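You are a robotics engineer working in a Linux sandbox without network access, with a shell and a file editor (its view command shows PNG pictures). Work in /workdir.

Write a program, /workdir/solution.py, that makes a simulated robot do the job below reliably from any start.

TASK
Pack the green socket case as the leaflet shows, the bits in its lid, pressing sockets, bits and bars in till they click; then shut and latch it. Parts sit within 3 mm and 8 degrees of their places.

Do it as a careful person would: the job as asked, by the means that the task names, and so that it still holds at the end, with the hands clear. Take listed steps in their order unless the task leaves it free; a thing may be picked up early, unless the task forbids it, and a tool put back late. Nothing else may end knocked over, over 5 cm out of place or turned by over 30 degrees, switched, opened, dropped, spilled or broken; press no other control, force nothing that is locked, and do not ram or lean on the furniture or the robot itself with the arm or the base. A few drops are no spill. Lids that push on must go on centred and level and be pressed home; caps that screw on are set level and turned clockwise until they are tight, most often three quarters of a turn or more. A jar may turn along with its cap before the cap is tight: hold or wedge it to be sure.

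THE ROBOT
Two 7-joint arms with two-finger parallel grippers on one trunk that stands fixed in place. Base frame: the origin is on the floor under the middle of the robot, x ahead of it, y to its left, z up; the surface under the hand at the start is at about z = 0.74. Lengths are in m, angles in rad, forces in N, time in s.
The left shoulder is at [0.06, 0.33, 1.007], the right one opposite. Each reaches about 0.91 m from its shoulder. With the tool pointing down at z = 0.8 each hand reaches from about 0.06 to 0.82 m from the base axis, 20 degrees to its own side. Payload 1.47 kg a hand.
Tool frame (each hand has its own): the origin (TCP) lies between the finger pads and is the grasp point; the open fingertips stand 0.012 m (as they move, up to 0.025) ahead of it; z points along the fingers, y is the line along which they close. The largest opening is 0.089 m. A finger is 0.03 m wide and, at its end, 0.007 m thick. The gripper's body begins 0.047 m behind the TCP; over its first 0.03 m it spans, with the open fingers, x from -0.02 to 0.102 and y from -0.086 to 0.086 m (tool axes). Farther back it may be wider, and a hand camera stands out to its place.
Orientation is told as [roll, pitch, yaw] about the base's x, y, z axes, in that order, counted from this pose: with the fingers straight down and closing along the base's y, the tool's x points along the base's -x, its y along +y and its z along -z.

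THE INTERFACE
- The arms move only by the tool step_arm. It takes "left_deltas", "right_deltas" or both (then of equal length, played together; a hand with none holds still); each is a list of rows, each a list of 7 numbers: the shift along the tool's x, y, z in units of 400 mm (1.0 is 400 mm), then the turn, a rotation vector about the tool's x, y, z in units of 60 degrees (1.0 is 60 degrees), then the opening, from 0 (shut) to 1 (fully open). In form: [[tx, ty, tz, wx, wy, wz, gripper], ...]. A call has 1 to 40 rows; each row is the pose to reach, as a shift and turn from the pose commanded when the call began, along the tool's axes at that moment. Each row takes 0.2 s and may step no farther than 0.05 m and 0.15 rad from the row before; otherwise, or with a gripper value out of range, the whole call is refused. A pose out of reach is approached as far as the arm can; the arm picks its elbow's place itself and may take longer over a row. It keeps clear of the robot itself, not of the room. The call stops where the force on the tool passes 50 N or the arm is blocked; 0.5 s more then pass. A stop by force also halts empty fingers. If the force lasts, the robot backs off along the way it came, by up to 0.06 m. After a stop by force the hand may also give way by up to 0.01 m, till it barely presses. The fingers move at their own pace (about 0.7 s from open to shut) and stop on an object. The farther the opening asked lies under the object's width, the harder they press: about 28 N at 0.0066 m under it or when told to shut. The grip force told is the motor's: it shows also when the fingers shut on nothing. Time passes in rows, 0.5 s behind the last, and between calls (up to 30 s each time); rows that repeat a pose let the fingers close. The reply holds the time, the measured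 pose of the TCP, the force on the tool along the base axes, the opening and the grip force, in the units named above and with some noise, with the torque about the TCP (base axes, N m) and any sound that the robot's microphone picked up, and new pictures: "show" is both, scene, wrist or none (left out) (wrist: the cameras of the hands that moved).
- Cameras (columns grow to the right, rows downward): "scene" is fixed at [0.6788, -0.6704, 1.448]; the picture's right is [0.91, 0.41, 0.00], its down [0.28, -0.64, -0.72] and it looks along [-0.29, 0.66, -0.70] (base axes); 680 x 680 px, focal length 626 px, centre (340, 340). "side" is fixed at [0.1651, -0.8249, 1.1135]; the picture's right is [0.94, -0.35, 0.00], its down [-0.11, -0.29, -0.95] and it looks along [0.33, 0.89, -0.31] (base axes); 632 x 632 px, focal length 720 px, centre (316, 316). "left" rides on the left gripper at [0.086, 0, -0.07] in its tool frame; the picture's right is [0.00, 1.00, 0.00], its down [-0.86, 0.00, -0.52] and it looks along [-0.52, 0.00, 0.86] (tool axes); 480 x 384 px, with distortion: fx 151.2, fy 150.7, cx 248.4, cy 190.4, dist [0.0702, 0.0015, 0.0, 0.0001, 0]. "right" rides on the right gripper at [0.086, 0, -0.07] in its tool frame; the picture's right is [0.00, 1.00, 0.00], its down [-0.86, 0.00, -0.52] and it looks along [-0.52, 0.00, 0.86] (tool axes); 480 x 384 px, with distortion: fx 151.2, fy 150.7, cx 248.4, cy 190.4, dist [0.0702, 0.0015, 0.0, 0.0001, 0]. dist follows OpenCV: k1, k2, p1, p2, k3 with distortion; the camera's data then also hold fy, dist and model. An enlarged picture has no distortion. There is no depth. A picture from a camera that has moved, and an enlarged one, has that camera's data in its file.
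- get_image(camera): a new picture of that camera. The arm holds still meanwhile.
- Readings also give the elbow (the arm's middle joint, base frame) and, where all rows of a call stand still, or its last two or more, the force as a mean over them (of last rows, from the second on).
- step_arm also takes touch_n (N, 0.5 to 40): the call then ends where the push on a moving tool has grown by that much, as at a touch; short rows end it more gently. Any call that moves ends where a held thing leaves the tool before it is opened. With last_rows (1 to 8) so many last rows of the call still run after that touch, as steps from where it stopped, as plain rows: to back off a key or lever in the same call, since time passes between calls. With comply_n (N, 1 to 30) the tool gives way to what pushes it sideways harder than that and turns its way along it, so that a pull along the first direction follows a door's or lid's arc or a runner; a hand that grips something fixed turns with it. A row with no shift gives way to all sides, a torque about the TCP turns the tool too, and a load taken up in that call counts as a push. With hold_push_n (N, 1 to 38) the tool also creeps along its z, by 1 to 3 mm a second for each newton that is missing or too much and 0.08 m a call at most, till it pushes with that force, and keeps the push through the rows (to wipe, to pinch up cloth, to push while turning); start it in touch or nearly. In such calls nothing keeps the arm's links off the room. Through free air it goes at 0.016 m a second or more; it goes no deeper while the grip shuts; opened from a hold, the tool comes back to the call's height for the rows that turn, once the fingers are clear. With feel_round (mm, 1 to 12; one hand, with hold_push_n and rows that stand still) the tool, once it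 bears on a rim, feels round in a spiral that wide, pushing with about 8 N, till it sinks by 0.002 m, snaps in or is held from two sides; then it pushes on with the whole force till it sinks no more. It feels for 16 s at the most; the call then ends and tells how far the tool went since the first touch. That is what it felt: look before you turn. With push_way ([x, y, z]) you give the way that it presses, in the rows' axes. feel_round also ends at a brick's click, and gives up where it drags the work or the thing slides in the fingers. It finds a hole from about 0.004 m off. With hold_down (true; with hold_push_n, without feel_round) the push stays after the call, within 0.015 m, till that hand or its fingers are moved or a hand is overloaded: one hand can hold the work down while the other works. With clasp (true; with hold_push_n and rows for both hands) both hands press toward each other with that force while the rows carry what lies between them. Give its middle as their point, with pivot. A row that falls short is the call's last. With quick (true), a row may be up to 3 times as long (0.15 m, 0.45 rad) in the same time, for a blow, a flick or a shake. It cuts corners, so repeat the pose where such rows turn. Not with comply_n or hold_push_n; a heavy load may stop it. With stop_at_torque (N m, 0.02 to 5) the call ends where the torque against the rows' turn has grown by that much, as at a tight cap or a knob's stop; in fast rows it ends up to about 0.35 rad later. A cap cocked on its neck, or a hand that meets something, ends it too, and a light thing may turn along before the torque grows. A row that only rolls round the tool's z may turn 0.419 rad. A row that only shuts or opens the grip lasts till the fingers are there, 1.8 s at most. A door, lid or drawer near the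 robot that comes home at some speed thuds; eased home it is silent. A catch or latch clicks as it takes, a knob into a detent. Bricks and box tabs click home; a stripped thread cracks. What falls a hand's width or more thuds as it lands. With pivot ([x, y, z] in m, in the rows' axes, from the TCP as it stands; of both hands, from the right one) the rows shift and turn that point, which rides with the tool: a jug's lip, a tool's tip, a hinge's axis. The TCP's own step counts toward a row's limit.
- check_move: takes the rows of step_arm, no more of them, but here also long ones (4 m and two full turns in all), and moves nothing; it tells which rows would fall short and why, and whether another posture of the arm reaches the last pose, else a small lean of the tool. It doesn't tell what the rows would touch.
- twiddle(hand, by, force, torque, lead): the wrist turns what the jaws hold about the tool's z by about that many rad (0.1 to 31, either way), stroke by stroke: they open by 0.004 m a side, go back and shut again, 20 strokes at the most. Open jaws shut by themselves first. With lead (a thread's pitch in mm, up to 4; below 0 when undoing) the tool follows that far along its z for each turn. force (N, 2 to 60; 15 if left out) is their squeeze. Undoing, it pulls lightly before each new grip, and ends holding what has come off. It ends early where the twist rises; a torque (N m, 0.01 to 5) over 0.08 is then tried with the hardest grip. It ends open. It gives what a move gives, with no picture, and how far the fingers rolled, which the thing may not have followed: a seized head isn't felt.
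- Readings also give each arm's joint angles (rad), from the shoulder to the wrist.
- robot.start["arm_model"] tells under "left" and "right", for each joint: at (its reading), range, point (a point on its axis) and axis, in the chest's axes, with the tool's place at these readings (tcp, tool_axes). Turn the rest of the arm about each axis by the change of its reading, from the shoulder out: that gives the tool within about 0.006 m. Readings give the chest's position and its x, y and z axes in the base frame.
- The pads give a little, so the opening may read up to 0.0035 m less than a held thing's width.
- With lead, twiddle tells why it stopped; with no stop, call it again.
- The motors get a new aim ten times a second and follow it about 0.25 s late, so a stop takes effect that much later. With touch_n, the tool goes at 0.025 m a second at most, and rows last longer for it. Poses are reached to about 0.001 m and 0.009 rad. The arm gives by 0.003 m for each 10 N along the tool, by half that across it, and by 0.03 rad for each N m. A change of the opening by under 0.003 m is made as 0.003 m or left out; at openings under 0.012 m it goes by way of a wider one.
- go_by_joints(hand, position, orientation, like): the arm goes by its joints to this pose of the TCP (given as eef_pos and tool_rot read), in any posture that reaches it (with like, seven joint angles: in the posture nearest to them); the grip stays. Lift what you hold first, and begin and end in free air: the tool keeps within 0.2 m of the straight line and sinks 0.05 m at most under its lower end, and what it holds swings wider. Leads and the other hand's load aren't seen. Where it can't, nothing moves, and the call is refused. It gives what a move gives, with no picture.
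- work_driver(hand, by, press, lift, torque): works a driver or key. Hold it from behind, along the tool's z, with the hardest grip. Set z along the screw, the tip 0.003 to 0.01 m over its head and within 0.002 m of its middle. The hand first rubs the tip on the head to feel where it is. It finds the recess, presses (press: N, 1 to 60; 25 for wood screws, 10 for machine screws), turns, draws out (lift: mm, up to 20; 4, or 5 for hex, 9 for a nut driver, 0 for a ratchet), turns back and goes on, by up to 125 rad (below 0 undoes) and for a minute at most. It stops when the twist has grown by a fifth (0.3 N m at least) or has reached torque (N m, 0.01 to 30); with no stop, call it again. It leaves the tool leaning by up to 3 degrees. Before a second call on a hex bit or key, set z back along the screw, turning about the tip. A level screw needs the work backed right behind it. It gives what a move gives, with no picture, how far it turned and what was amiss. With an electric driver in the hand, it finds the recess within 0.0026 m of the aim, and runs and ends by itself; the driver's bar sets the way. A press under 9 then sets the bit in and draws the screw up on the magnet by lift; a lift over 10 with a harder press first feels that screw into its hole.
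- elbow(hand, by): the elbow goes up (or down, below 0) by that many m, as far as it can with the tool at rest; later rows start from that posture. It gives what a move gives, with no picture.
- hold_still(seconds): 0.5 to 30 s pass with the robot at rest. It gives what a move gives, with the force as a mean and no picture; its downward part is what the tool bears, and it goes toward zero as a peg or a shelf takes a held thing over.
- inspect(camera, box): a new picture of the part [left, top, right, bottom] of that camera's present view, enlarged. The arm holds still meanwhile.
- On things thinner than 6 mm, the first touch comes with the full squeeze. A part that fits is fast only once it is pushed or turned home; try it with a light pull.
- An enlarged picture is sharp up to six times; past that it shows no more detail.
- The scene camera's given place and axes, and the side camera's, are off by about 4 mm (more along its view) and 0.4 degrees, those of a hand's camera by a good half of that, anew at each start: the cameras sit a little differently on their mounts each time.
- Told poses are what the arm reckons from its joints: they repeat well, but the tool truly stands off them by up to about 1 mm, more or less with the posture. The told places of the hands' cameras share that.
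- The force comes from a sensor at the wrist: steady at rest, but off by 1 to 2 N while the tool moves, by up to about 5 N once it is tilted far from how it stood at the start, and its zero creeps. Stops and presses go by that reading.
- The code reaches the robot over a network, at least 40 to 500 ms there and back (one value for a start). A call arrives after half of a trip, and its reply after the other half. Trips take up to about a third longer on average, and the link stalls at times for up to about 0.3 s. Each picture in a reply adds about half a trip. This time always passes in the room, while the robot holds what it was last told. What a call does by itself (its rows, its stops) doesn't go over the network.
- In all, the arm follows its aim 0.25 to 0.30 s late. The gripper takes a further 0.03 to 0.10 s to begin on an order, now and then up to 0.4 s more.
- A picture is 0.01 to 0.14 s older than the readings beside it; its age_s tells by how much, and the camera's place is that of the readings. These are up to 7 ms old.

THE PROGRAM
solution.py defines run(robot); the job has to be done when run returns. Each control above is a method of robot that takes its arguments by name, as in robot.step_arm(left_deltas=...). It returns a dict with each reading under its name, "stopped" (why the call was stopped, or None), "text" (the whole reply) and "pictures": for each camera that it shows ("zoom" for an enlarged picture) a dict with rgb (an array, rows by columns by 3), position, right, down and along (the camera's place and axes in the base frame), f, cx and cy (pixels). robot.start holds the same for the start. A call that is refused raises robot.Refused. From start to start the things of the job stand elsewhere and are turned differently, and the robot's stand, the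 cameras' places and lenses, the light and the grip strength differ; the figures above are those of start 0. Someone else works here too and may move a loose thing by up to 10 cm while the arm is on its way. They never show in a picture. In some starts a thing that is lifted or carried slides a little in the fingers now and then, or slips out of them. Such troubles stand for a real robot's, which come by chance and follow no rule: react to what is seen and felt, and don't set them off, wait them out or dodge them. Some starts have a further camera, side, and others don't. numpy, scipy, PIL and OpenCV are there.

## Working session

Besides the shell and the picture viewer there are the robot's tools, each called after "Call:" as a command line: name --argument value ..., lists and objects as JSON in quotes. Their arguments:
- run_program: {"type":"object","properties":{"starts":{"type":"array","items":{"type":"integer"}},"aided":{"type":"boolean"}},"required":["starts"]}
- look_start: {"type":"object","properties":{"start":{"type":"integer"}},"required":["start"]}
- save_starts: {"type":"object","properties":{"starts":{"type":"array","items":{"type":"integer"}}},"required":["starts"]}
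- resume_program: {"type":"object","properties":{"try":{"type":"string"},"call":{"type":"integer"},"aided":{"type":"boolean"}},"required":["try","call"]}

Start 0 reads:
time_s: 0.0
left_eef_pos: [0.4245, 0.1849, 1.0038]
left_tool_rot: [0.0, 0.0, 0.002]
left_ft_force: [0.0, 0.0, 0.0]
left_wrist_torque: [0.0, 0.0, 0.0]
left_gripper_width: 0.0889
left_grasp_force: 0.1
left_joint angles: [0.672, -0.291, -0.262, 2.224, -0.08, 1.203, -2.691]
left_elbow: [0.04, 0.3631, 1.302]
right_eef_pos: [0.4416, -0.1397, 1.0004]
right_tool_rot: [0.002, 0.0, 0.0]
right_ft_force: [0.0, 0.0, 0.0]
right_wrist_torque: [0.0, 0.0, 0.0]
right_gripper_width: 0.0889
right_grasp_force: 0.0
right_joint angles: [1.145, -0.208, -0.634, 2.121, -0.131, 1.19, -2.571]
right_elbow: [0.0809, -0.3599, 1.302]
chest position: [-0.0001, -0.0, 1.0069]
chest axes: [[1.0, 0.0004, 0.0], [-0.0004, 1.0, 0.0], [0.0, 0.0, 1.0]]
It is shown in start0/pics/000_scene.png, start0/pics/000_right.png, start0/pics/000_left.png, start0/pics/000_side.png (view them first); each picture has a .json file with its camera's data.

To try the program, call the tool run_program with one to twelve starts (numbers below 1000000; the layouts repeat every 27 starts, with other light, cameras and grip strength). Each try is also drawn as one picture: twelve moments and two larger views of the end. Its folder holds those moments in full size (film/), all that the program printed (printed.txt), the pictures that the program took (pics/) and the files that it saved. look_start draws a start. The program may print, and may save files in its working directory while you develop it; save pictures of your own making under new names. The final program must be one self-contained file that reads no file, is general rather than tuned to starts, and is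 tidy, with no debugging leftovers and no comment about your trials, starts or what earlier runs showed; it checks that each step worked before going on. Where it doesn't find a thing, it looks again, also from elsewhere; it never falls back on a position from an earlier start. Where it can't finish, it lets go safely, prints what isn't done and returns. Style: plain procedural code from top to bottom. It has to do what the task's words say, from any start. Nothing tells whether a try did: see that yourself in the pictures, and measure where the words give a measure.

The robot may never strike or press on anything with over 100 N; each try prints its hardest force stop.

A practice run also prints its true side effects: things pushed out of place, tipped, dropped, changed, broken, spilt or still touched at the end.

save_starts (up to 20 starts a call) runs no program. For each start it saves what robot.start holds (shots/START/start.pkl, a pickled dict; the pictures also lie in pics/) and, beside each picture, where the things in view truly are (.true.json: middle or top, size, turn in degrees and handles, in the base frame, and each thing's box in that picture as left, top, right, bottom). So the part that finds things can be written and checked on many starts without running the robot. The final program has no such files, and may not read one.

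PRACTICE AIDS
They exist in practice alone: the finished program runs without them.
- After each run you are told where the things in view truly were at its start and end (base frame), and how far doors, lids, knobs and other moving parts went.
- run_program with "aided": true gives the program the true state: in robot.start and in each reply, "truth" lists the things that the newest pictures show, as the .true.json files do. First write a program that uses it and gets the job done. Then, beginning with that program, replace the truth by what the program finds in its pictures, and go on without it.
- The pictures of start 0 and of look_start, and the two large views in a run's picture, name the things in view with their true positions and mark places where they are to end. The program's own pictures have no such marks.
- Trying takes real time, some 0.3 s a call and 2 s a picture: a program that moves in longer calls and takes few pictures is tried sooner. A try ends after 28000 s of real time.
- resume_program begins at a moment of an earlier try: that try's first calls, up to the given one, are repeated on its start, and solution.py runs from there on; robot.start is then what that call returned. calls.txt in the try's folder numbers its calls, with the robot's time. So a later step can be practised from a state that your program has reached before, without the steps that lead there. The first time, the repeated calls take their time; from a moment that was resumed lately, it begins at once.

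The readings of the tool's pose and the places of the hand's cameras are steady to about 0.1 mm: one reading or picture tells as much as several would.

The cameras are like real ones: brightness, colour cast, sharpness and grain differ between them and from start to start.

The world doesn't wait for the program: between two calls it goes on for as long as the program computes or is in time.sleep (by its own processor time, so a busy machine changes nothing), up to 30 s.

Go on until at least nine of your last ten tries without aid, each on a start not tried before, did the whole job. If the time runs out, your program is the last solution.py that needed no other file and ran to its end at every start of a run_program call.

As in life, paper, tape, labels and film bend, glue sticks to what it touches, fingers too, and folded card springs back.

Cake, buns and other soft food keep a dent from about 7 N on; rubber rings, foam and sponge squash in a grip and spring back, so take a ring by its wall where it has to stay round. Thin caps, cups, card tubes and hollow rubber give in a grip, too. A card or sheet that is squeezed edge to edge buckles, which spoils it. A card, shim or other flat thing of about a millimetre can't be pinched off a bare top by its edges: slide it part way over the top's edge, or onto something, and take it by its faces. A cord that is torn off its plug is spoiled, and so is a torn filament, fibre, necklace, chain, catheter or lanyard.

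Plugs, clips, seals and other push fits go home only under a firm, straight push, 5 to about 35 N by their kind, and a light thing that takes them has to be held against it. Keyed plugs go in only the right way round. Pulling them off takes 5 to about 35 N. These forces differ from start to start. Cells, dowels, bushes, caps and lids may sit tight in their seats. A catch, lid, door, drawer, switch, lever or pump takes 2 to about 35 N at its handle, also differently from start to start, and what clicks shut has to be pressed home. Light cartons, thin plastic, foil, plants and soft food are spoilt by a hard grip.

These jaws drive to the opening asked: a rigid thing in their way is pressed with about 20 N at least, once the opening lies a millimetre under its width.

```bash
cd /workdir; ls -laR . | head -50; cat start0/pics/*.json; nproc; free -g; python3 -V
```

```text
.:
total 16
drwxr-xr-x  4 agent agent 4096 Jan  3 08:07 .
drwxr-xr-x 22 root  root  4096 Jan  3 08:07 ..
drwxr-xr-x  2 agent agent 4096 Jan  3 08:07 pics
drwxr-xr-x  3 agent agent 4096 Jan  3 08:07 start0

./pics:
total 8
drwxr-xr-x 2 agent agent 4096 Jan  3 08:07 .
drwxr-xr-x 4 agent agent 4096 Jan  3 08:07 ..

./start0:
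total 12
drwxr-xr-x 3 agent agent 4096 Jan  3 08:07 .
drwxr-xr-x 4 agent agent 4096 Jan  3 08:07 ..
drwxr-xr-x 2 agent agent 4096 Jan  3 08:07 pics

./start0/pics:
total 1744
drwxr-xr-x 2 agent agent   4096 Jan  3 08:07 .
drwxr-xr-x 3 agent agent   4096 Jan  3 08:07 ..
-rw-r--r-- 1 agent agent    270 Jan  1  1970 000_left.json
-rw-r--r-- 1 agent agent 283955 Jan  1  1970 000_left.png
-rw-r--r-- 1 agent agent    269 Jan  1  1970 000_right.json
-rw-r--r-- 1 agent agent 260925 Jan  1  1970 000_right.png
-rw-r--r-- 1 agent agent    197 Jan  1  1970 000_scene.json
-rw-r--r-- 1 agent agent 661973 Jan  1  1970 000_scene.png
-rw-r--r-- 1 agent agent    196 Jan  1  1970 000_side.json
-rw-r--r-- 1 agent agent 547602 Jan  1  1970 000_side.png
{"position": [0.3388, 0.1846, 1.0751], "right": [-0.0003, 1.0, -0.0006], "down": [0.8553, 0.0006, 0.5181], "along": [0.5181, -0.0004, -0.8553], "f": 151.2, "cx": 248.4, "cy": 190.4, "fy": 150.7, "dist": [0.0702, 0.0015, 0.0, 0.0001, 0], "model": "radial", "age_s": 0.02}{"position": [0.3564, -0.1403, 1.07], "right": [0.0007, 1.0, -0.0003], "down": [0.8552, -0.0005, 0.5183], "along": [0.5183, -0.0007, -0.8552], "f": 151.2, "cx": 248.4, "cy": 190.4, "fy": 150.7, "dist": [0.0702, 0.0015, 0.0, 0.0001, 0], "model": "radial", "age_s": 0.03}{"position": [0.6788, -0.6704, 1.448], "right": [0.9138, 0.4061, 0.0], "down": [0.2825, -0.6357, -0.7183], "along": [-0.2917, 0.6564, -0.6957], "f": 626.3, "cx": 340.0, "cy": 340.0, "age_s": 0.034}{"position": [0.1651, -0.8249, 1.1135], "right": [0.9363, -0.3511, 0.0], "down": [-0.11, -0.2934, -0.9496], "along": [0.3334, 0.8892, -0.3133], "f": 720.5, "cx": 316.0, "cy": 316.0, "age_s": 0.04}2
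               total        used        free      shared  buff/cache   available
Mem:               3           0           3           0           0           3
Swap:              0           0           0
Python 3.13.15
```

View /workdir/start0/pics/000_scene.png

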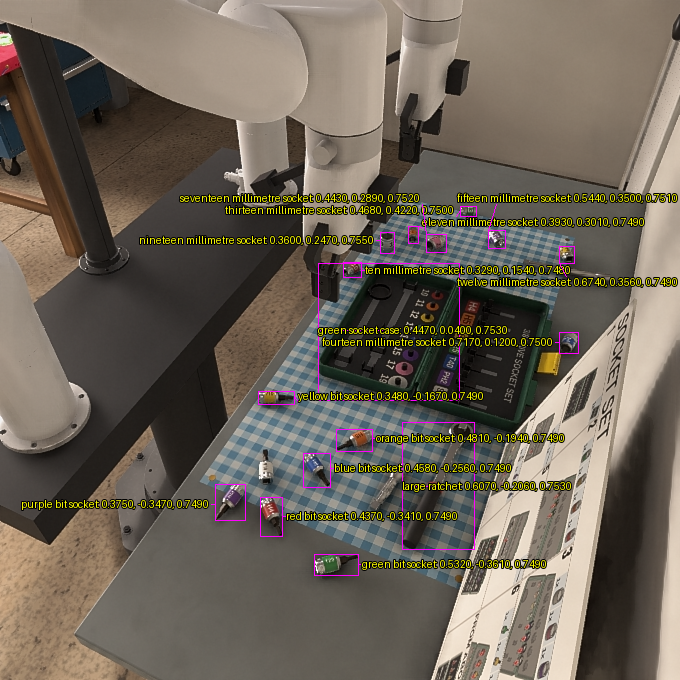

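View /workdir/start0/pics/000_right.png

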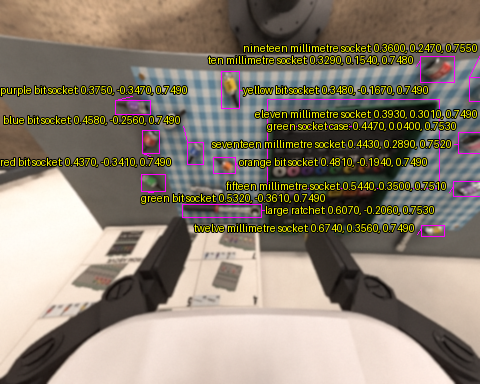

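View /workdir/start0/pics/000_left.png

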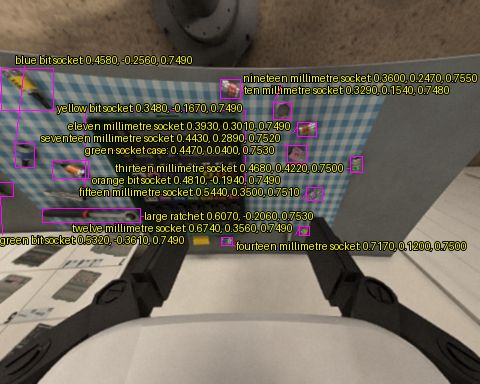

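View /workdir/start0/pics/000_side.png

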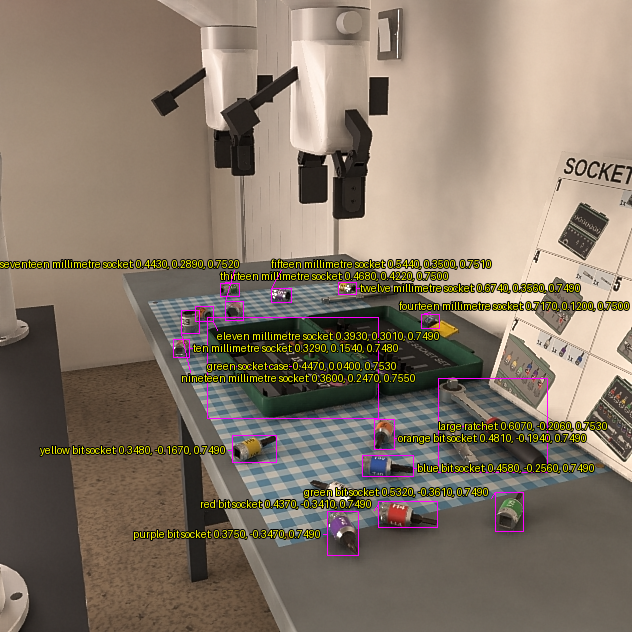

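Call:
save_starts --starts '[0,1,2,3,4,5,6,7,8,9,10,11,12,13,14,15,16,17,18,19]'

```text
shots/0: start.pkl, pics/000_scene.true.json, pics/000_right.true.json, pics/000_left.true.json, pics/000_side.true.json
shots/1: start.pkl, pics/000_scene.true.json, pics/000_right.true.json, pics/000_left.true.json, pics/000_side.true.json
shots/2: start.pkl, pics/000_scene.true.json, pics/000_right.true.json, pics/000_left.true.json, pics/000_side.true.json
shots/3: start.pkl, pics/000_scene.true.json, pics/000_right.true.json, pics/000_left.true.json, pics/000_side.true.json
shots/4: start.pkl, pics/000_scene.true.json, pics/000_right.true.json, pics/000_left.true.json, pics/000_side.true.json
shots/5: start.pkl, pics/000_scene.true.json, pics/000_right.true.json, pics/000_left.true.json, pics/000_side.true.json
shots/6: start.pkl, pics/000_scene.true.json, pics/000_right.true.json, pics/000_left.true.json, pics/000_side.true.json
shots/7: start.pkl, pics/000_scene.true.json, pics/000_right.true.json, pics/000_left.true.json, pics/000_side.true.json
shots/8: start.pkl, pics/000_scene.true.json, pics/000_right.true.json, pics/000_left.true.json, pics/000_side.true.json
shots/9: start.pkl, pics/000_scene.true.json, pics/000_right.true.json, pics/000_left.true.json, pics/000_side.true.json
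shots/10: start.pkl, pics/000_scene.true.json, pics/000_right.true.json, pics/000_left.true.json, pics/000_side.true.json
shots/11: start.pkl, pics/000_scene.true.json, pics/000_right.true.json, pics/000_left.true.json, pics/000_side.true.json
shots/12: start.pkl, pics/000_scene.true.json, pics/000_right.true.json, pics/000_left.true.json, pics/000_side.true.json
shots/13: start.pkl, pics/000_scene.true.json, pics/000_right.true.json, pics/000_left.true.json, pics/000_side.true.json
shots/14: start.pkl, pics/000_scene.true.json, pics/000_right.true.json, pics/000_left.true.json, pics/000_side.true.json
shots/15: start.pkl, pics/000_scene.true.json, pics/000_right.true.json, pics/000_left.true.json, pics/000_side.true.json
shots/16: start.pkl, pics/000_scene.true.json, pics/000_right.true.json, pics/000_left.true.json, pics/000_side.true.json
shots/17: start.pkl, pics/000_scene.true.json, pics/000_right.true.json, pics/000_left.true.json, pics/000_side.true.json
shots/18: start.pkl, pics/000_scene.true.json, pics/000_right.true.json, pics/000_left.true.json, pics/000_side.true.json
shots/19: start.pkl, pics/000_scene.true.json, pics/000_right.true.json, pics/000_left.true.json, pics/000_side.true.json
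```

Call:
save_starts --starts '[20,21,22,23,24,25,26]'

```text
shots/20: start.pkl, pics/000_scene.true.json, pics/000_right.true.json, pics/000_left.true.json, pics/000_side.true.json
shots/21: start.pkl, pics/000_scene.true.json, pics/000_right.true.json, pics/000_left.true.json, pics/000_side.true.json
shots/22: start.pkl, pics/000_scene.true.json, pics/000_right.true.json, pics/000_left.true.json, pics/000_side.true.json
shots/23: start.pkl, pics/000_scene.true.json, pics/000_right.true.json, pics/000_left.true.json, pics/000_side.true.json
shots/24: start.pkl, pics/000_scene.true.json, pics/000_right.true.json, pics/000_left.true.json, pics/000_side.true.json
shots/25: start.pkl, pics/000_scene.true.json, pics/000_right.true.json, pics/000_left.true.json, pics/000_side.true.json
shots/26: start.pkl, pics/000_scene.true.json, pics/000_right.true.json, pics/000_left.true.json, pics/000_side.true.json
```

```bash
cd /workdir; ls -la shots/0 shots/0/pics; cat shots/0/pics/000_scene.true.json; echo; python3 -c "
import pickle
d=pickle.load(open('shots/0/start.pkl','rb'))
for k,v in d.items():
    if k=='pictures':
        for c,p in v.items(): print(c,{a:(b if a!='rgb' else b.shape) for a,b in p.items()})
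    else: print(k,repr(v))
"; pip list 2>/dev/null; which gcc g++ cc clang
```

```text
shots/0:
total 3624
drwxr-xr-x  3 agent agent    4096 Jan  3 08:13 .
drwxr-xr-x 29 agent agent    4096 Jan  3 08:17 ..
drwxr-xr-x  2 agent agent    4096 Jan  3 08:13 pics
-rw-r--r--  1 agent agent 3696666 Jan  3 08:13 start.pkl

shots/0/pics:
total 1708
drwxr-xr-x 2 agent agent   4096 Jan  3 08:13 .
drwxr-xr-x 3 agent agent   4096 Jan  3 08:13 ..
-rw-r--r-- 1 agent agent    270 Jan  1  1970 000_left.json
-rw-r--r-- 1 agent agent 269299 Jan  1  1970 000_left.png
-rw-r--r-- 1 agent agent   2842 Jan  1  1970 000_left.true.json
-rw-r--r-- 1 agent agent    269 Jan  1  1970 000_right.json
-rw-r--r-- 1 agent agent 236290 Jan  1  1970 000_right.png
-rw-r--r-- 1 agent agent   2851 Jan  1  1970 000_right.true.json
-rw-r--r-- 1 agent agent    197 Jan  1  1970 000_scene.json
-rw-r--r-- 1 agent agent 655879 Jan  1  1970 000_scene.png
-rw-r--r-- 1 agent agent   2914 Jan  1  1970 000_scene.true.json
-rw-r--r-- 1 agent agent    196 Jan  1  1970 000_side.json
-rw-r--r-- 1 agent agent 539552 Jan  1  1970 000_side.png
-rw-r--r-- 1 agent agent   2914 Jan  1  1970 000_side.true.json
{"time_s": 0.0, "things": [{"name": "green socket case", "centre": [0.447, 0.04, 0.753], "size": [0.272, 0.153, 0.027], "yaw": -88.0, "tilt": 0, "foot_top_z": [0.74, 0.767], "box": [318, 263, 459, 400]}, {"name": "large ratchet", "centre": [0.607, -0.206, 0.753], "size": [0.203, 0.032, 0.026], "yaw": -93.0, "tilt": 0, "foot_top_z": [0.74, 0.766], "box": [402, 422, 474, 549]}, {"name": "ten millimetre socket", "centre": [0.329, 0.154, 0.748], "size": [0.017, 0.017, 0.03], "yaw": 67.0, "tilt": 90, "foot_top_z": [0.74, 0.757], "box": [343, 262, 361, 277]}, {"name": "eleven millimetre socket", "centre": [0.393, 0.301, 0.749], "size":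 [0.018, 0.018, 0.03], "yaw": -73.0, "tilt": 90, "foot_top_z": [0.74, 0.758], "box": [408, 226, 418, 243]}, {"name": "twelve millimetre socket", "centre": [0.674, 0.356, 0.749], "size": [0.018, 0.018, 0.03], "yaw": 118.0, "tilt": 91, "foot_top_z": [0.74, 0.758], "box": [559, 246, 574, 263]}, {"name": "thirteen millimetre socket", "centre": [0.468, 0.422, 0.75], "size": [0.019, 0.019, 0.03], "yaw": 18.0, "tilt": 91, "foot_top_z": [0.74, 0.759], "box": [460, 206, 476, 216]}, {"name": "fourteen millimetre socket", "centre": [0.717, 0.12, 0.75], "size": [0.02, 0.02, 0.03], "yaw": -100.0, "tilt": 91, "foot_top_z": [0.74, 0.76], "box": [559, 332, 578, 353]}, {"name": "fifteen millimetre socket", "centre": [0.544, 0.35, 0.751], "size": [0.022, 0.022, 0.03], "yaw": -51.0, "tilt": 91, "foot_top_z": [0.74, 0.762], "box": [488, 230, 505, 248]}, {"name": "seventeen millimetre socket", "centre": [0.443, 0.289, 0.752], "size": [0.024, 0.024, 0.03], "yaw": -118.0, "tilt": 91, "foot_top_z": [0.74, 0.764], "box": [426, 234, 446, 252]}, {"name": "nineteen millimetre socket", "centre": [0.36, 0.247, 0.755], "size": [0.026, 0.026, 0.03], "yaw": 79.0, "tilt": 0, "foot_top_z": [0.74, 0.77], "box": [380, 232, 394, 253]}, {"name": "red bit socket", "centre": [0.437, -0.341, 0.749], "size": [0.017, 0.05, 0.017], "yaw": 49.0, "tilt": 0, "foot_top_z": [0.74, 0.757], "box": [260, 497, 282, 536]}, {"name": "orange bit socket", "centre": [0.481, -0.194, 0.749], "size": [0.017, 0.05, 0.017], "yaw": -36.0, "tilt": 0, "foot_top_z": [0.74, 0.757], "box": [336, 429, 372, 451]}, {"name": "yellow bit socket", "centre": [0.348, -0.167, 0.749], "size": [0.017, 0.05, 0.017], "yaw": 112.0, "tilt": 0, "foot_top_z": [0.74, 0.757], "box": [258, 391, 294, 404]}, {"name": "green bit socket", "centre": [0.532, -0.361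, 0.749], "size": [0.017, 0.05, 0.017], "yaw": 130.0, "tilt": 0, "foot_top_z": [0.74, 0.757], "box": [314, 554, 358, 575]}, {"name": "blue bit socket", "centre": [0.458, -0.256, 0.749], "size": [0.017, 0.05, 0.017], "yaw": 56.0, "tilt": 0, "foot_top_z": [0.74, 0.757], "box": [303, 453, 330, 487]}, {"name": "purple bit socket", "centre": [0.375, -0.347, 0.749], "size": [0.017, 0.05, 0.017], "yaw": -4.0, "tilt": 0, "foot_top_z": [0.74, 0.757], "box": [215, 484, 245, 520]}]}
stopped None
text 'time_s: 0.0\nleft_eef_pos: [0.4245, 0.1849, 1.0038]\nleft_tool_rot: [0.0, 0.0, 0.002]\nleft_ft_force: [0.0, 0.0, 0.0]\nleft_wrist_torque: [0.0, 0.0, 0.0]\nleft_gripper_width: 0.0889\nleft_grasp_force: 0.1\nleft_joint angles: [0.672, -0.291, -0.262, 2.224, -0.08, 1.203, -2.691]\nleft_elbow: [0.04, 0.3631, 1.302]\nright_eef_pos: [0.4416, -0.1397, 1.0004]\nright_tool_rot: [0.002, 0.0, 0.0]\nright_ft_force: [0.0, 0.0, 0.0]\nright_wrist_torque: [0.0, 0.0, 0.0]\nright_gripper_width: 0.0889\nright_grasp_force: 0.0\nright_joint angles: [1.145, -0.208, -0.634, 2.121, -0.131, 1.19, -2.571]\nright_elbow: [0.0809, -0.3599, 1.302]\nchest position: [-0.0001, -0.0, 1.0069]\nchest axes: [[1.0, 0.0004, 0.0], [-0.0004, 1.0, 0.0], [0.0, 0.0, 1.0]]'
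time_s 0.0
left_eef_pos [0.4245, 0.1849, 1.0038]
left_tool_rot [0.0, 0.0, 0.002]
left_ft_force [0.0, 0.0, 0.0]
left_wrist_torque [0.0, 0.0, 0.0]
left_gripper_width 0.0889
left_grasp_force 0.1
left_joint angles [0.672, -0.291, -0.262, 2.224, -0.08, 1.203, -2.691]
left_elbow [0.04, 0.3631, 1.302]
right_eef_pos [0.4416, -0.1397, 1.0004]
right_tool_rot [0.002, 0.0, 0.0]
right_ft_force [0.0, 0.0, 0.0]
right_wrist_torque [0.0, 0.0, 0.0]
right_gripper_width 0.0889
right_grasp_force 0.0
right_joint angles [1.145, -0.208, -0.634, 2.121, -0.131, 1.19, -2.571]
right_elbow [0.0809, -0.3599, 1.302]
chest position [-0.0001, -0.0, 1.0069]
chest axes [[1.0, 0.0004, 0.0], [-0.0004, 1.0, 0.0], [0.0, 0.0, 1.0]]
scene {'position': array([ 0.6788, -0.6704,  1.448 ]), 'right': array([0.9138, 0.4061, 0.    ]), 'down': array([ 0.2825, -0.6357, -0.7183]), 'along': array([-0.2917,  0.6564, -0.6957]), 'f': 626.3, 'cx': 340.0, 'cy': 340.0, 'age_s': 0.034, 'rgb': (680, 680, 3)}
right {'position': array([ 0.3564, -0.1403,  1.07  ]), 'right': array([ 7.e-04,  1.e+00, -3.e-04]), 'down': array([ 8.552e-01, -5.000e-04,  5.183e-01]), 'along': array([ 5.183e-01, -7.000e-04, -8.552e-01]), 'f': 151.2, 'cx': 248.4, 'cy': 190.4, 'fy': 150.7, 'dist': array([0.0702, 0.0015, 0.    , 0.0001, 0.    ]), 'model': 'radial', 'age_s': 0.03, 'rgb': (384, 480, 3)}
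left {'position': array([0.3388, 0.1846, 1.0751]), 'right': array([-3.e-04,  1.e+00, -6.e-04]), 'down': array([8.553e-01, 6.000e-04, 5.181e-01]), 'along': array([ 5.181e-01, -4.000e-04, -8.553e-01]), 'f': 151.2, 'cx': 248.4, 'cy': 190.4, 'fy': 150.7, 'dist': array([0.0702, 0.0015, 0.    , 0.0001, 0.    ]), 'model': 'radial', 'age_s': 0.02, 'rgb': (384, 480, 3)}
side {'position': array([ 0.1651, -0.8249,  1.1135]), 'right': array([ 0.9363, -0.3511,  0.    ]), 'down': array([-0.11  , -0.2934, -0.9496]), 'along': array([ 0.3334,  0.8892, -0.3133]), 'f': 720.5, 'cx': 316.0, 'cy': 316.0, 'age_s': 0.04, 'rgb': (632, 632, 3)}
arm_model {'left': {'at': [0.67213, -0.29147, -0.26215, 2.22285, -0.08063, 1.20166, -2.6913], 'range': [[-3.05433, 3.05433], [-2.02458, 2.05949], [-3.05433, 3.05433], [-0.05236, 3.15905], [-3.05433, 3.05433], [-1.65806, 3.10669], [-3.05433, 3.05433]], 'point': [[0.06, 0.33, 0.0], [0.06, 0.33, 0.0], [-0.0059, 0.3824, 0.2806], [0.0406, 0.3628, 0.2952], [0.3561, 0.2175, 0.2437], [0.3561, 0.2175, 0.2437], [0.4246, 0.1845, 0.1468]], 'axis': [[0.0, 0.0, -1.0], [0.6226, 0.7825, 0.0], [0.2249, -0.1789, -0.9578], [0.4071, 0.9103, -0.0745], [-0.8401, 0.4052, 0.3606], [0.4347, 0.9006, 0.0007], [-0.0004, -0.0006, 1.0]], 'slides': [False, False, False, False, False, False, False], 'tcp': [0.4247, 0.1846, -0.003], 'tool_axes': [[-1.0, -0.0007, -0.0004], [-0.0007, 1.0, 0.0006], [0.0004, 0.0006, -1.0]]}, 'right': {'at': [1.14546, -0.20752, -0.63338, 2.12092, -0.13107, 1.19084, -2.57017], 'range': [[-3.05433, 3.05433], [-2.02458, 2.05949], [-3.05433, 3.05433], [-0.05236, 3.15905], [-3.05433, 3.05433], [-1.65806, 3.10669], [-3.05433, 3.05433]], 'point': [[0.06, -0.33, 0.0], [0.06, -0.33, 0.0], [0.0351, -0.385, 0.2867], [0.0805, -0.3601, 0.2954], [0.3776, -0.1812, 0.2401], [0.3776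, -0.1812, 0.2401], [0.4415, -0.14, 0.1432]], 'axis': [[0.0, 0.0, 1.0], [-0.9109, 0.4127, 0.0], [-0.085, -0.1877, 0.9785], [-0.4952, 0.8602, 0.122], [0.7815, 0.5024, -0.37], [-0.5406, 0.8413, 0.0005], [0.0006, 0.001, -1.0]], 'slides': [False, False, False, False, False, False, False], 'tcp': [0.4416, -0.1399, -0.0066], 'tool_axes': [[-1.0, 0.0002, -0.0006], [0.0002, 1.0, 0.001], [0.0006, 0.001, -1.0]]}}which: no gcc in (/usr/local/sbin:/usr/local/bin:/usr/sbin:/usr/bin:/sbin:/bin)
which: no g++ in (/usr/local/sbin:/usr/local/bin:/usr/sbin:/usr/bin:/sbin:/bin)
which: no cc in (/usr/local/sbin:/usr/local/bin:/usr/sbin:/usr/bin:/sbin:/bin)
which: no clang in (/usr/local/sbin:/usr/local/bin:/usr/sbin:/usr/bin:/sbin:/bin)
```

```bash
cd /workdir; mkdir -p tmp; python3 -c "
import numpy, scipy, cv2, PIL; print(numpy.__version__, scipy.__version__, cv2.__version__, PIL.__version__)
try:
    import matplotlib; print('mpl')
except Exception as e: print(e)
"; python3 -c "help('modules')" 2>/dev/null | head -90; cat > tmp/mont.py <<'E'
import sys,cv2,numpy as np
def mont(ims,cols,w=None):
    if w: ims=[cv2.resize(i,(w,int(i.shape[0]*w/i.shape[1])),interpolation=cv2.INTER_AREA if w<i.shape[1] else cv2.INTER_CUBIC) for i in ims]
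    H=max(i.shape[0] for i in ims);W=max(i.shape[1] for i in ims)
    rows=(len(ims)+cols-1)//cols
    o=np.zeros((rows*H,cols*W,3),np.uint8)
    for k,i in enumerate(ims):
        o[k//cols*H:k//cols*H+i.shape[0],k%cols*W:k%cols*W+i.shape[1]]=i
    return o
if __name__=='__main__':
    out,cols,w=sys.argv[1],int(sys.argv[2]),int(sys.argv[3])
    ims=[]
    for f in sys.argv[4:]:
        i=cv2.imread(f); ims.append(i)
    cv2.imwrite(out,mont(ims,cols,w or None))
E
python3 tmp/mont.py tmp/a.jpg 3 640 shots/{1,2,3,4,5,6}/pics/000_scene.png; python3 tmp/mont.py tmp/b.jpg 3 640 shots/{7,8,9,10,11,12}/pics/000_scene.png
python3 - <<'E'
import json,glob
for s in range(27):
    T={}
    for f in glob.glob(f'shots/{s}/pics/*.true.json'):
        for t in json.load(open(f))['things']: T[t['name']]=t
    c=T['green socket case']
    print(s,len(T),c['centre'],c['size'],c['yaw'],[(n.split()[0],t['tilt']) for n,t in T.items() if 'milli' in n and abs(t['tilt']-90)>10], [ (n,t['centre'],t['yaw']) for n,t in T.items() if 'milli' not in n and 'bit socket' not in n and 'case' not in n])
E
```

```text
2.3.5 1.16.1 4.12.0 12.3.0
No module named 'matplotlib'

Please wait a moment while I gather a list of all available modules...

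OpenGL              _stat               fcntl               readline
PIL                 _statistics         filecmp             reprlib
__future__          _string             fileinput           resource
__hello__           _strptime           fnmatch             rlcompleter
__phello__          _struct             fractions           robot_link
_abc                _suggestions        fsspec              runpy
_aix_support        _symtable           ftplib              sched
_android_support    _sysconfig          functools           scipy
_apple_support      _sysconfigdata__linux_x86_64-linux-gnu gc                  secrets
_ast                _testbuffer         genericpath         select
_asyncio            _testcapi           getopt              selectors
_bisect             _testclinic         getpass             shelve
_blake2             _testclinic_limited gettext             shlex
_bz2                _testexternalinspection glfw                shutil
_codecs             _testimportmultiple glob                signal
_codecs_cn          _testinternalcapi   graphlib            site
_codecs_hk          _testlimitedcapi    grp                 smtplib
_codecs_iso2022     _testmultiphase     gzip                socket
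_codecs_jp          _testsinglephase    hashlib             socketserver
_codecs_kr          _thread             heapq               sqlite3
_codecs_tw          _threading_local    hmac                sre_compile
_collections        _tokenize           html                sre_constants
_collections_abc    _tracemalloc        http                sre_parse
_colorize           _typing             idlelib             ssl
_compat_pickle      _uuid               imaplib             stat
_compression        _warnings           importlib           statistics
_contextvars        _weakref            importlib_resources string
_csv                _weakrefset         inspect             stringprep
_ctypes             _xxtestfuzz         io                  struct
_ctypes_test        _zoneinfo           ipaddress           subprocess
_curses             abc                 itertools           symtable
_curses_panel       absl                json                sys
_datetime           antigravity         keyword             sysconfig
_dbm                argparse            linecache           syslog
_decimal            array               locale              tabnanny
_elementtree        ast                 logging             tarfile
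_functools          asyncio             lzma                tempfile
_gdbm               atexit              mailbox             termios
_hashlib            base64              marshal             test
_heapq              bdb                 math                textwrap
_imp                binascii            mimetypes           this
_interpchannels     bisect              mmap                threading
_interpqueues       builtins            modulefinder        time
_interpreters       bz2                 mujoco              timeit
_io                 cProfile            multiprocessing     tkinter
_ios_support        calendar            netrc               token
_json               cmath               ntpath              tokenize
_locale             cmd                 nturl2path          tomllib
_lsprof             code                numbers             trace
_lzma               codecs              numpy               traceback
_markupbase         codeop              opcode              tracemalloc
_md5                collections         operator            tty
_multibytecodec     colorsys            optparse            turtle
_multiprocessing    compileall          os                  turtledemo
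_opcode             concurrent          pathlib             types
_opcode_metadata    configparser        pdb                 typing
_operator           contextlib          pickle              typing_extensions
_osx_support        contextvars         pickletools         unicodedata
_pickle             copy                pkgutil             unittest
_posixshmem         copyreg             platform            urllib
_posixsubprocess    csv                 plistlib            uuid
_py_abc             ctypes              poplib              venv
_pydatetime         curses              posix               warnings
_pydecimal          cv2                 posixpath           wave
_pyio               dataclasses         pprint              weakref
_pylong             datetime            profile             webbrowser
_pyrepl             dbm                 pstats              wsgiref
_queue              decimal             pty                 xml
_random             difflib             pwd                 xmlrpc
_sha1               dis                 py_compile          xxlimited
_sha2               doctest             pyclbr              xxlimited_35
_sha3               email               pydoc               xxsubtype
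_signal             encodings           pydoc_data          zipapp
_sitebuiltins       ensurepip           pyexpat             zipfile
_socket             enum                queue               zipimport
_sqlite3            errno               quopri              zipp
_sre                etils               random              zlib
_ssl                faulthandler        re                  zoneinfo

Enter any module name to get more help.  Or, type "modules spam" to search
for modules whose name or summary contain the string "spam".

0 16 [0.447, 0.04, 0.753] [0.272, 0.153, 0.027] -88.0 [('nineteen', 0)] [('large ratchet', [0.607, -0.206, 0.753], -93.0)]
1 16 [0.488, 0.05, 0.753] [0.272, 0.153, 0.027] -90.0 [('nineteen', 0)] [('large ratchet', [0.66, -0.282, 0.753], -94.0)]
2 16 [0.473, 0.113, 0.753] [0.272, 0.153, 0.027] -97.0 [('nineteen', 0)] [('large ratchet', [0.621, -0.219, 0.753], -94.0)]
3 16 [0.495, 0.105, 0.753] [0.272, 0.153, 0.027] -94.0 [('nineteen', 0)] [('large ratchet', [0.681, -0.173, 0.753], -90.0)]
4 16 [0.491, -0.016, 0.753] [0.272, 0.153, 0.027] -88.0 [('nineteen', 0)] [('large ratchet', [0.664, -0.298, 0.753], -91.0)]
5 16 [0.381, -0.005, 0.753] [0.272, 0.153, 0.027] -92.0 [('nineteen', 0)] [('large ratchet', [0.585, -0.295, 0.753], -87.0)]
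6 16 [0.525, -0.096, 0.753] [0.272, 0.153, 0.027] -97.0 [('nineteen', 0)] [('large ratchet', [0.685, -0.485, 0.753], -87.0)]
7 16 [0.439, -0.1, 0.753] [0.272, 0.153, 0.027] -90.0 [('nineteen', 0)] [('large ratchet', [0.626, -0.346, 0.753], -94.0)]
8 16 [0.45, -0.04, 0.753] [0.272, 0.153, 0.027] -87.0 [('nineteen', 0)] [('large ratchet', [0.629, -0.316, 0.753], -95.0)]
9 16 [0.501, 0.025, 0.753] [0.272, 0.153, 0.027] -87.0 [('nineteen', 0)] [('large ratchet', [0.673, -0.291, 0.753], -93.0)]
10 16 [0.505, 0.076, 0.753] [0.272, 0.153, 0.027] -93.0 [('nineteen', 0)] [('large ratchet', [0.643, -0.387, 0.753], 86.0)]
11 16 [0.496, -0.053, 0.753] [0.272, 0.153, 0.027] -92.0 [('nineteen', 0)] [('large ratchet', [0.671, -0.342, 0.753], 90.0)]
12 16 [0.412, 0.048, 0.753] [0.272, 0.153, 0.027] -92.0 [('nineteen', 0)] [('large ratchet', [0.556, -0.198, 0.753], -83.0)]
13 16 [0.464, -0.053, 0.753] [0.272, 0.153, 0.027] -101.0 [('nineteen', 0)] [('large ratchet', [0.621, -0.325, 0.753], -97.0)]
14 16 [0.508, 0.04, 0.753] [0.272, 0.153, 0.027] -93.0 [('nineteen', 0)] [('large ratchet', [0.677, -0.262, 0.753], -94.0)]
15 16 [0.465, 0.115, 0.753] [0.272, 0.153, 0.027] -96.0 [('nineteen', 0)] [('large ratchet', [0.602, -0.165, 0.753], -95.0)]
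16 16 [0.439, -0.05, 0.753] [0.272, 0.153, 0.027] -90.0 [('nineteen', 0)] [('large ratchet', [0.595, -0.37, 0.753], -86.0)]
17 16 [0.437, -0.044, 0.753] [0.272, 0.153, 0.027] -89.0 [('nineteen', 0)] [('large ratchet', [0.606, -0.338, 0.753], -84.0)]
18 16 [0.516, -0.043, 0.753] [0.272, 0.153, 0.027] -87.0 [('nineteen', 0)] [('large ratchet', [0.628, -0.317, 0.753], -92.0)]
19 16 [0.429, -0.014, 0.753] [0.272, 0.153, 0.027] -90.0 [('nineteen', 0)] [('large ratchet', [0.596, -0.372, 0.753], -94.0)]
20 16 [0.488, 0.0, 0.753] [0.272, 0.153, 0.027] -90.0 [('nineteen', 0)] [('large ratchet', [0.652, -0.393, 0.753], -85.0)]
21 16 [0.412, 0.062, 0.753] [0.272, 0.153, 0.027] -83.0 [('nineteen', 0)] [('large ratchet', [0.611, -0.255, 0.753], 77.0)]
22 16 [0.448, -0.086, 0.753] [0.272, 0.153, 0.027] -91.0 [('nineteen', 0)] [('large ratchet', [0.613, -0.428, 0.753], -89.0)]
23 16 [0.493, -0.03, 0.753] [0.272, 0.153, 0.027] -88.0 [('nineteen', 0)] [('large ratchet', [0.679, -0.312, 0.753], -91.0)]
24 16 [0.389, -0.114, 0.753] [0.272, 0.153, 0.027] -93.0 [('nineteen', 0)] [('large ratchet', [0.556, -0.386, 0.753], -88.0)]
25 16 [0.439, 0.1, 0.753] [0.272, 0.153, 0.027] -90.0 [('nineteen', 0)] [('large ratchet', [0.609, -0.138, 0.753], -78.0)]
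26 16 [0.517, 0.0, 0.753] [0.272, 0.153, 0.027] -90.0 [('nineteen', 0)] [('large ratchet', [0.724, -0.303, 0.753], -88.0)]
```

View /workdir/tmp/a.jpg

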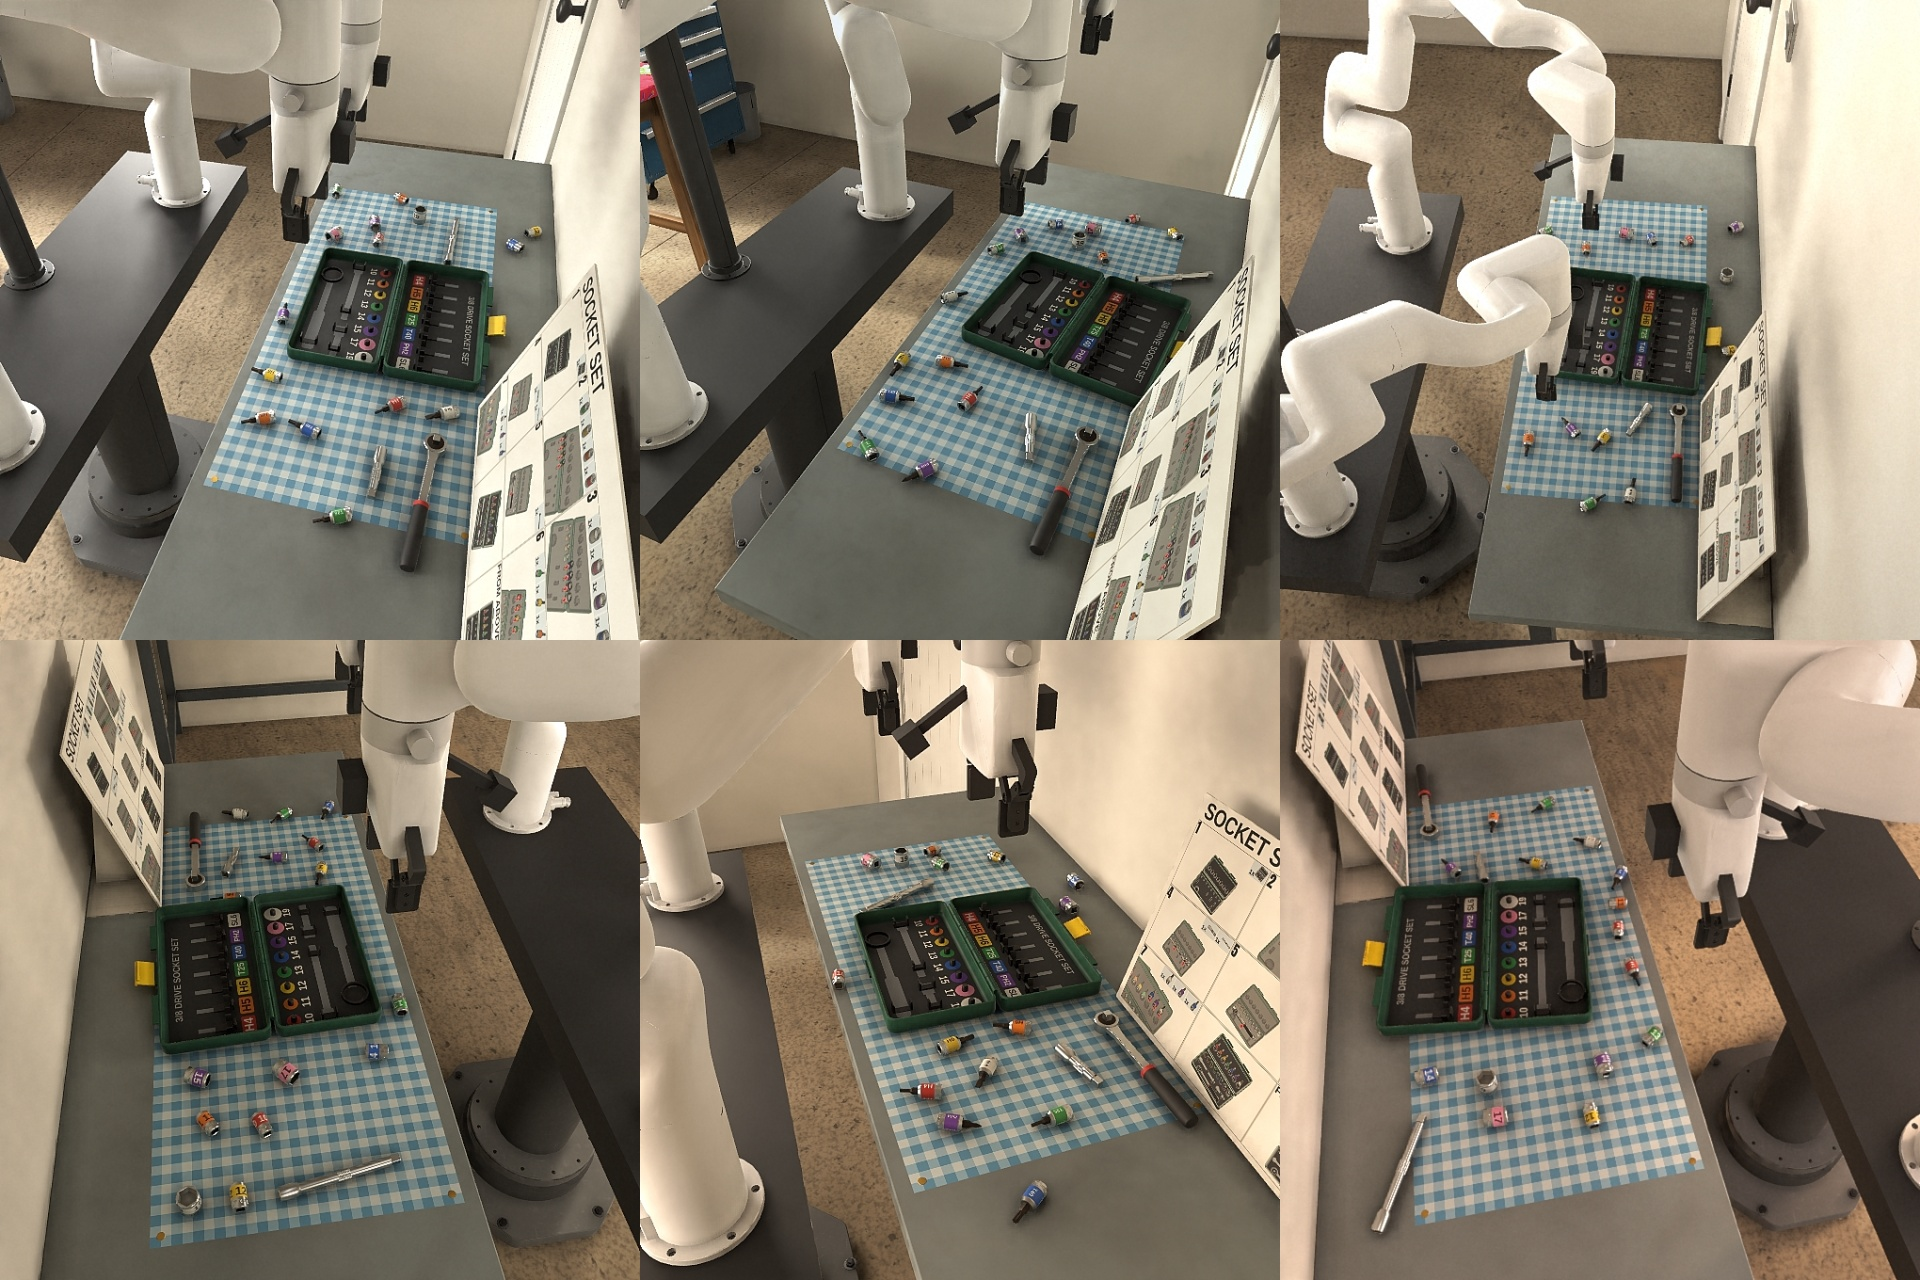

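```bash
cd /workdir; mkdir -p dev; cat > dev/base0.py <<'E'
import numpy as np, pickle, time
from scipy.spatial.transform import Rotation as Rot
R0=np.diag([-1.,1,-1])
S={}
def pose_of(r,h):
    return np.array(r[h+'_eef_pos'],float), Rot.from_euler('xyz',r[h+'_tool_rot']).as_matrix()@R0
def rpy(r,p,y): return Rot.from_euler('xyz',[r,p,y],degrees=True).as_matrix()@R0
def init(robot):
    S['robot']=robot; S['last']=robot.start
    for h in('left','right'):
        p,R=pose_of(robot.start,h); S[h]=dict(p=p,R=R,g=min(1,robot.start[h+'_gripper_width']/0.089))
def move(h,p=None,R=None,g=None,step=0.04,astep=0.14,hold=0,**kw):
    c=S[h]; p=c['p'] if p is None else np.array(p,float); R=c['R'] if R is None else R; g=c['g'] if g is None else g
    d=c['R'].T@(p-c['p']); w=Rot.from_matrix(c['R'].T@R).as_rotvec()
    n=max(1,int(np.ceil(np.linalg.norm(d)/step)),int(np.ceil(np.linalg.norm(w)/astep)))
    n=min(n,40-hold)
    rows=[[*(d*k/n/0.4),*(w*k/n/np.radians(60)),g] for k in range(1,n+1)]
    rows+=[rows[-1]]*hold
    r=S['robot'].step_arm(**{h+'_deltas':[[float(x) for x in q] for q in rows]},**kw)
    S['last']=r
    c['g']=g
    if r['stopped']: c['p'],c['R']=pose_of(r,h)
    else: c['p'],c['R']=p,R
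    pm,Rm=pose_of(r,h)
    print(h,'t',r['time_s'],'aim',np.round(p,4),'err',np.round((pm-p)*1000,1),np.round(np.degrees(Rot.from_matrix(Rm@R.T).as_rotvec()),2),'F',r[h+'_ft_force'],'w',r[h+'_gripper_width'],r[h+'_grasp_force'],r['stopped'],'q',r[h+'_joint angles'])
    return r
def proj(c,P):
    d=np.asarray(P,float)-c['position']; z=d@c['along']; x=d@c['right']/z; y=d@c['down']/z
    if 'dist' in c:
        k1,k2,p1,p2,k3=c['dist']; r2=x*x+y*y; s=1+k1*r2+k2*r2*r2+k3*r2**3
        x,y=x*s+2*p1*x*y+p2*(r2+2*x*x),y*s+p1*(r2+2*y*y)+2*p2*x*y
    return np.stack([c['cx']+c['f']*x,c['cy']+c.get('fy',c['f'])*y],-1)
E
cat dev/base0.py > solution.py; cat >> solution.py <<'E'
def run(robot):
    init(robot)
    print([x for x in dir(robot) if not x.startswith('_')])
    print(robot.start.get('truth'))
    move('left',[0.40,0.35,1.05])
    r=move('right',[0.50,-0.42,1.0],rpy(0,-40,0),show='wrist')
    print(r['text']); print(r.keys())
    c=r['pictures']['right']
    for box in ([90,40,400,300],[160,60,320,180]):
        t=time.time()
        z=robot.inspect(camera='right',box=box)
        print(time.time()-t,z['text'],z.keys(),{k:(v if k!='rgb' else v.shape) for k,v in z['pictures']['zoom'].items()})
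    r=move('right',[0.56,0.04,1.0],rpy(0,31,0),show='wrist')
    c=r['pictures']['right']
    for P,s in (([0.52,0.04,0.75],75),([0.447,0.04,0.75],65),([0.447,0.11,0.75],40),([0.447,-0.03,0.75],40),([0.61,0.11,0.75],40),([0.61,-0.03,0.75],40)):
        u,v=proj(c,P)
        z=robot.inspect(camera='right',box=[int(u-s),int(v-s),int(u+s),int(v+s)])
        print({k:(v if k!='rgb' else v.shape) for k,v in z['pictures']['zoom'].items()})
        print(z.get('truth'))
E
```

```text
(no output)
```

Call:
run_program --starts '[0]' --aided true

```text
start 0: the program ran to its end; ended at 10 s after 11 calls; force stops 0; side effects: none; picture: runs/003_start0/film.png
truly, at the start (base frame, m): green socket case middle [0.447, 0.04, 0.753], turned -88.0 degrees; large ratchet middle [0.607, -0.206, 0.753], turned -93.0 degrees; ten millimetre socket middle [0.329, 0.154, 0.748], turned 67.0 degrees; eleven millimetre socket middle [0.393, 0.301, 0.749], turned -73.0 degrees; twelve millimetre socket middle [0.674, 0.356, 0.749], turned 118.0 degrees; thirteen millimetre socket middle [0.468, 0.422, 0.75], turned 18.0 degrees; fourteen millimetre socket middle [0.717, 0.12, 0.75], turned -100.0 degrees; fifteen millimetre socket middle [0.544, 0.35, 0.751], turned -51.0 degrees; seventeen millimetre socket middle [0.443, 0.289, 0.752], turned -118.0 degrees; nineteen millimetre socket middle [0.36, 0.247, 0.755], turned 79.0 degrees; red bit socket middle [0.437, -0.341, 0.749], turned 49.0 degrees; orange bit socket middle [0.481, -0.194, 0.749], turned -36.0 degrees; yellow bit socket middle [0.348, -0.167, 0.749], turned 112.0 degrees; green bit socket middle [0.532, -0.361, 0.749], turned 130.0 degrees; blue bit socket middle [0.458, -0.256, 0.749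], turned 56.0 degrees; purple bit socket middle [0.375, -0.347, 0.749], turned -4.0 degrees
truly, at the end (base frame, m): green socket case middle [0.447, 0.04, 0.753], turned -88.0 degrees; large ratchet middle [0.607, -0.206, 0.753], turned -93.0 degrees; ten millimetre socket middle [0.329, 0.154, 0.748], turned 67.0 degrees; eleven millimetre socket middle [0.393, 0.301, 0.749], turned -73.0 degrees; twelve millimetre socket middle [0.674, 0.356, 0.749], turned 118.0 degrees; thirteen millimetre socket middle [0.468, 0.422, 0.75], turned 18.0 degrees; fourteen millimetre socket middle [0.717, 0.12, 0.75], turned -100.0 degrees; fifteen millimetre socket middle [0.544, 0.35, 0.751], turned -51.0 degrees; seventeen millimetre socket middle [0.443, 0.289, 0.752], turned -118.0 degrees; nineteen millimetre socket middle [0.36, 0.247, 0.755], turned 79.0 degrees; red bit socket middle [0.437, -0.341, 0.749], turned 49.0 degrees; orange bit socket middle [0.481, -0.194, 0.749], turned -36.0 degrees; yellow bit socket middle [0.348, -0.167, 0.749], turned 112.0 degrees; green bit socket middle [0.532, -0.361, 0.749], turned 130.0 degrees; blue bit socket middle [0.458, -0.256, 0.749], turned 56.0 degrees; purple bit socket middle [0.375, -0.347, 0.749], turned -4.0 degrees
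 'f': 731.0, 'cx': 275.1, 'cy': 79.3, 'age_s': 0.019, 'rgb': (384, 480, 3)}
[{'name': 'green socket case', 'centre': [0.447, 0.04, 0.753], 'size': [0.272, 0.153, 0.027], 'yaw': -88.0, 'tilt': 0, 'foot_top_z': [0.74, 0.767]}, {'name': 'large ratchet', 'centre': [0.607, -0.206, 0.753], 'size': [0.203, 0.032, 0.026], 'yaw': -93.0, 'tilt': 0, 'foot_top_z': [0.74, 0.766]}, {'name': 'ten millimetre socket', 'centre': [0.329, 0.154, 0.748], 'size': [0.017, 0.017, 0.03], 'yaw': 67.0, 'tilt': 90, 'foot_top_z': [0.74, 0.757]}, {'name': 'eleven millimetre socket', 'centre': [0.393, 0.301, 0.749], 'size': [0.018, 0.018, 0.03], 'yaw': -73.0, 'tilt': 90, 'foot_top_z': [0.74, 0.758]}, {'name': 'twelve millimetre socket', 'centre': [0.674, 0.356, 0.749], 'size': [0.018, 0.018, 0.03], 'yaw': 118.0, 'tilt': 91, 'foot_top_z': [0.74, 0.758]}, {'name': 'thirteen millimetre socket', 'centre': [0.468, 0.422, 0.75], 'size': [0.019, 0.019, 0.03], 'yaw': 18.0, 'tilt': 91, 'foot_top_z': [0.74, 0.759]}, {'name': 'fourteen millimetre socket', 'centre': [0.717, 0.12, 0.75], 'size': [0.02, 0.02, 0.03], 'yaw': -100.0, 'tilt': 91, 'foot_top_z': [0.74, 0.76]}, {'name': 'fifteen millimetre socket', 'centre': [0.544, 0.35, 0.751], 'size': [0.022, 0.022, 0.03], 'yaw': -51.0, 'tilt': 91, 'foot_top_z': [0.74, 0.762]}, {'name': 'seventeen millimetre socket', 'centre': [0.443, 0.289, 0.752], 'size': [0.024, 0.024, 0.03], 'yaw': -118.0, 'tilt': 91, 'foot_top_z': [0.74, 0.764]}, {'name': 'nineteen millimetre socket', 'centre': [0.36, 0.247, 0.755], 'size': [0.026, 0.026, 0.03], 'yaw': 79.0, 'tilt': 0, 'foot_top_z': [0.74, 0.77]}, {'name': 'red bit socket', 'centre': [0.437, -0.341, 0.749], 'size': [0.017, 0.05, 0.017], 'yaw': 49.0, 'tilt': 0, 'foot_top_z': [0.74, 0.757]}, {'name': 'orange bit socket', 'centre': [0.481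, -0.194, 0.749], 'size': [0.017, 0.05, 0.017], 'yaw': -36.0, 'tilt': 0, 'foot_top_z': [0.74, 0.757]}, {'name': 'yellow bit socket', 'centre': [0.348, -0.167, 0.749], 'size': [0.017, 0.05, 0.017], 'yaw': 112.0, 'tilt': 0, 'foot_top_z': [0.74, 0.757]}, {'name': 'green bit socket', 'centre': [0.532, -0.361, 0.749], 'size': [0.017, 0.05, 0.017], 'yaw': 130.0, 'tilt': 0, 'foot_top_z': [0.74, 0.757]}, {'name': 'blue bit socket', 'centre': [0.458, -0.256, 0.749], 'size': [0.017, 0.05, 0.017], 'yaw': 56.0, 'tilt': 0, 'foot_top_z': [0.74, 0.757]}, {'name': 'purple bit socket', 'centre': [0.375, -0.347, 0.749], 'size': [0.017, 0.05, 0.017], 'yaw': -4.0, 'tilt': 0, 'foot_top_z': [0.74, 0.757]}]
```

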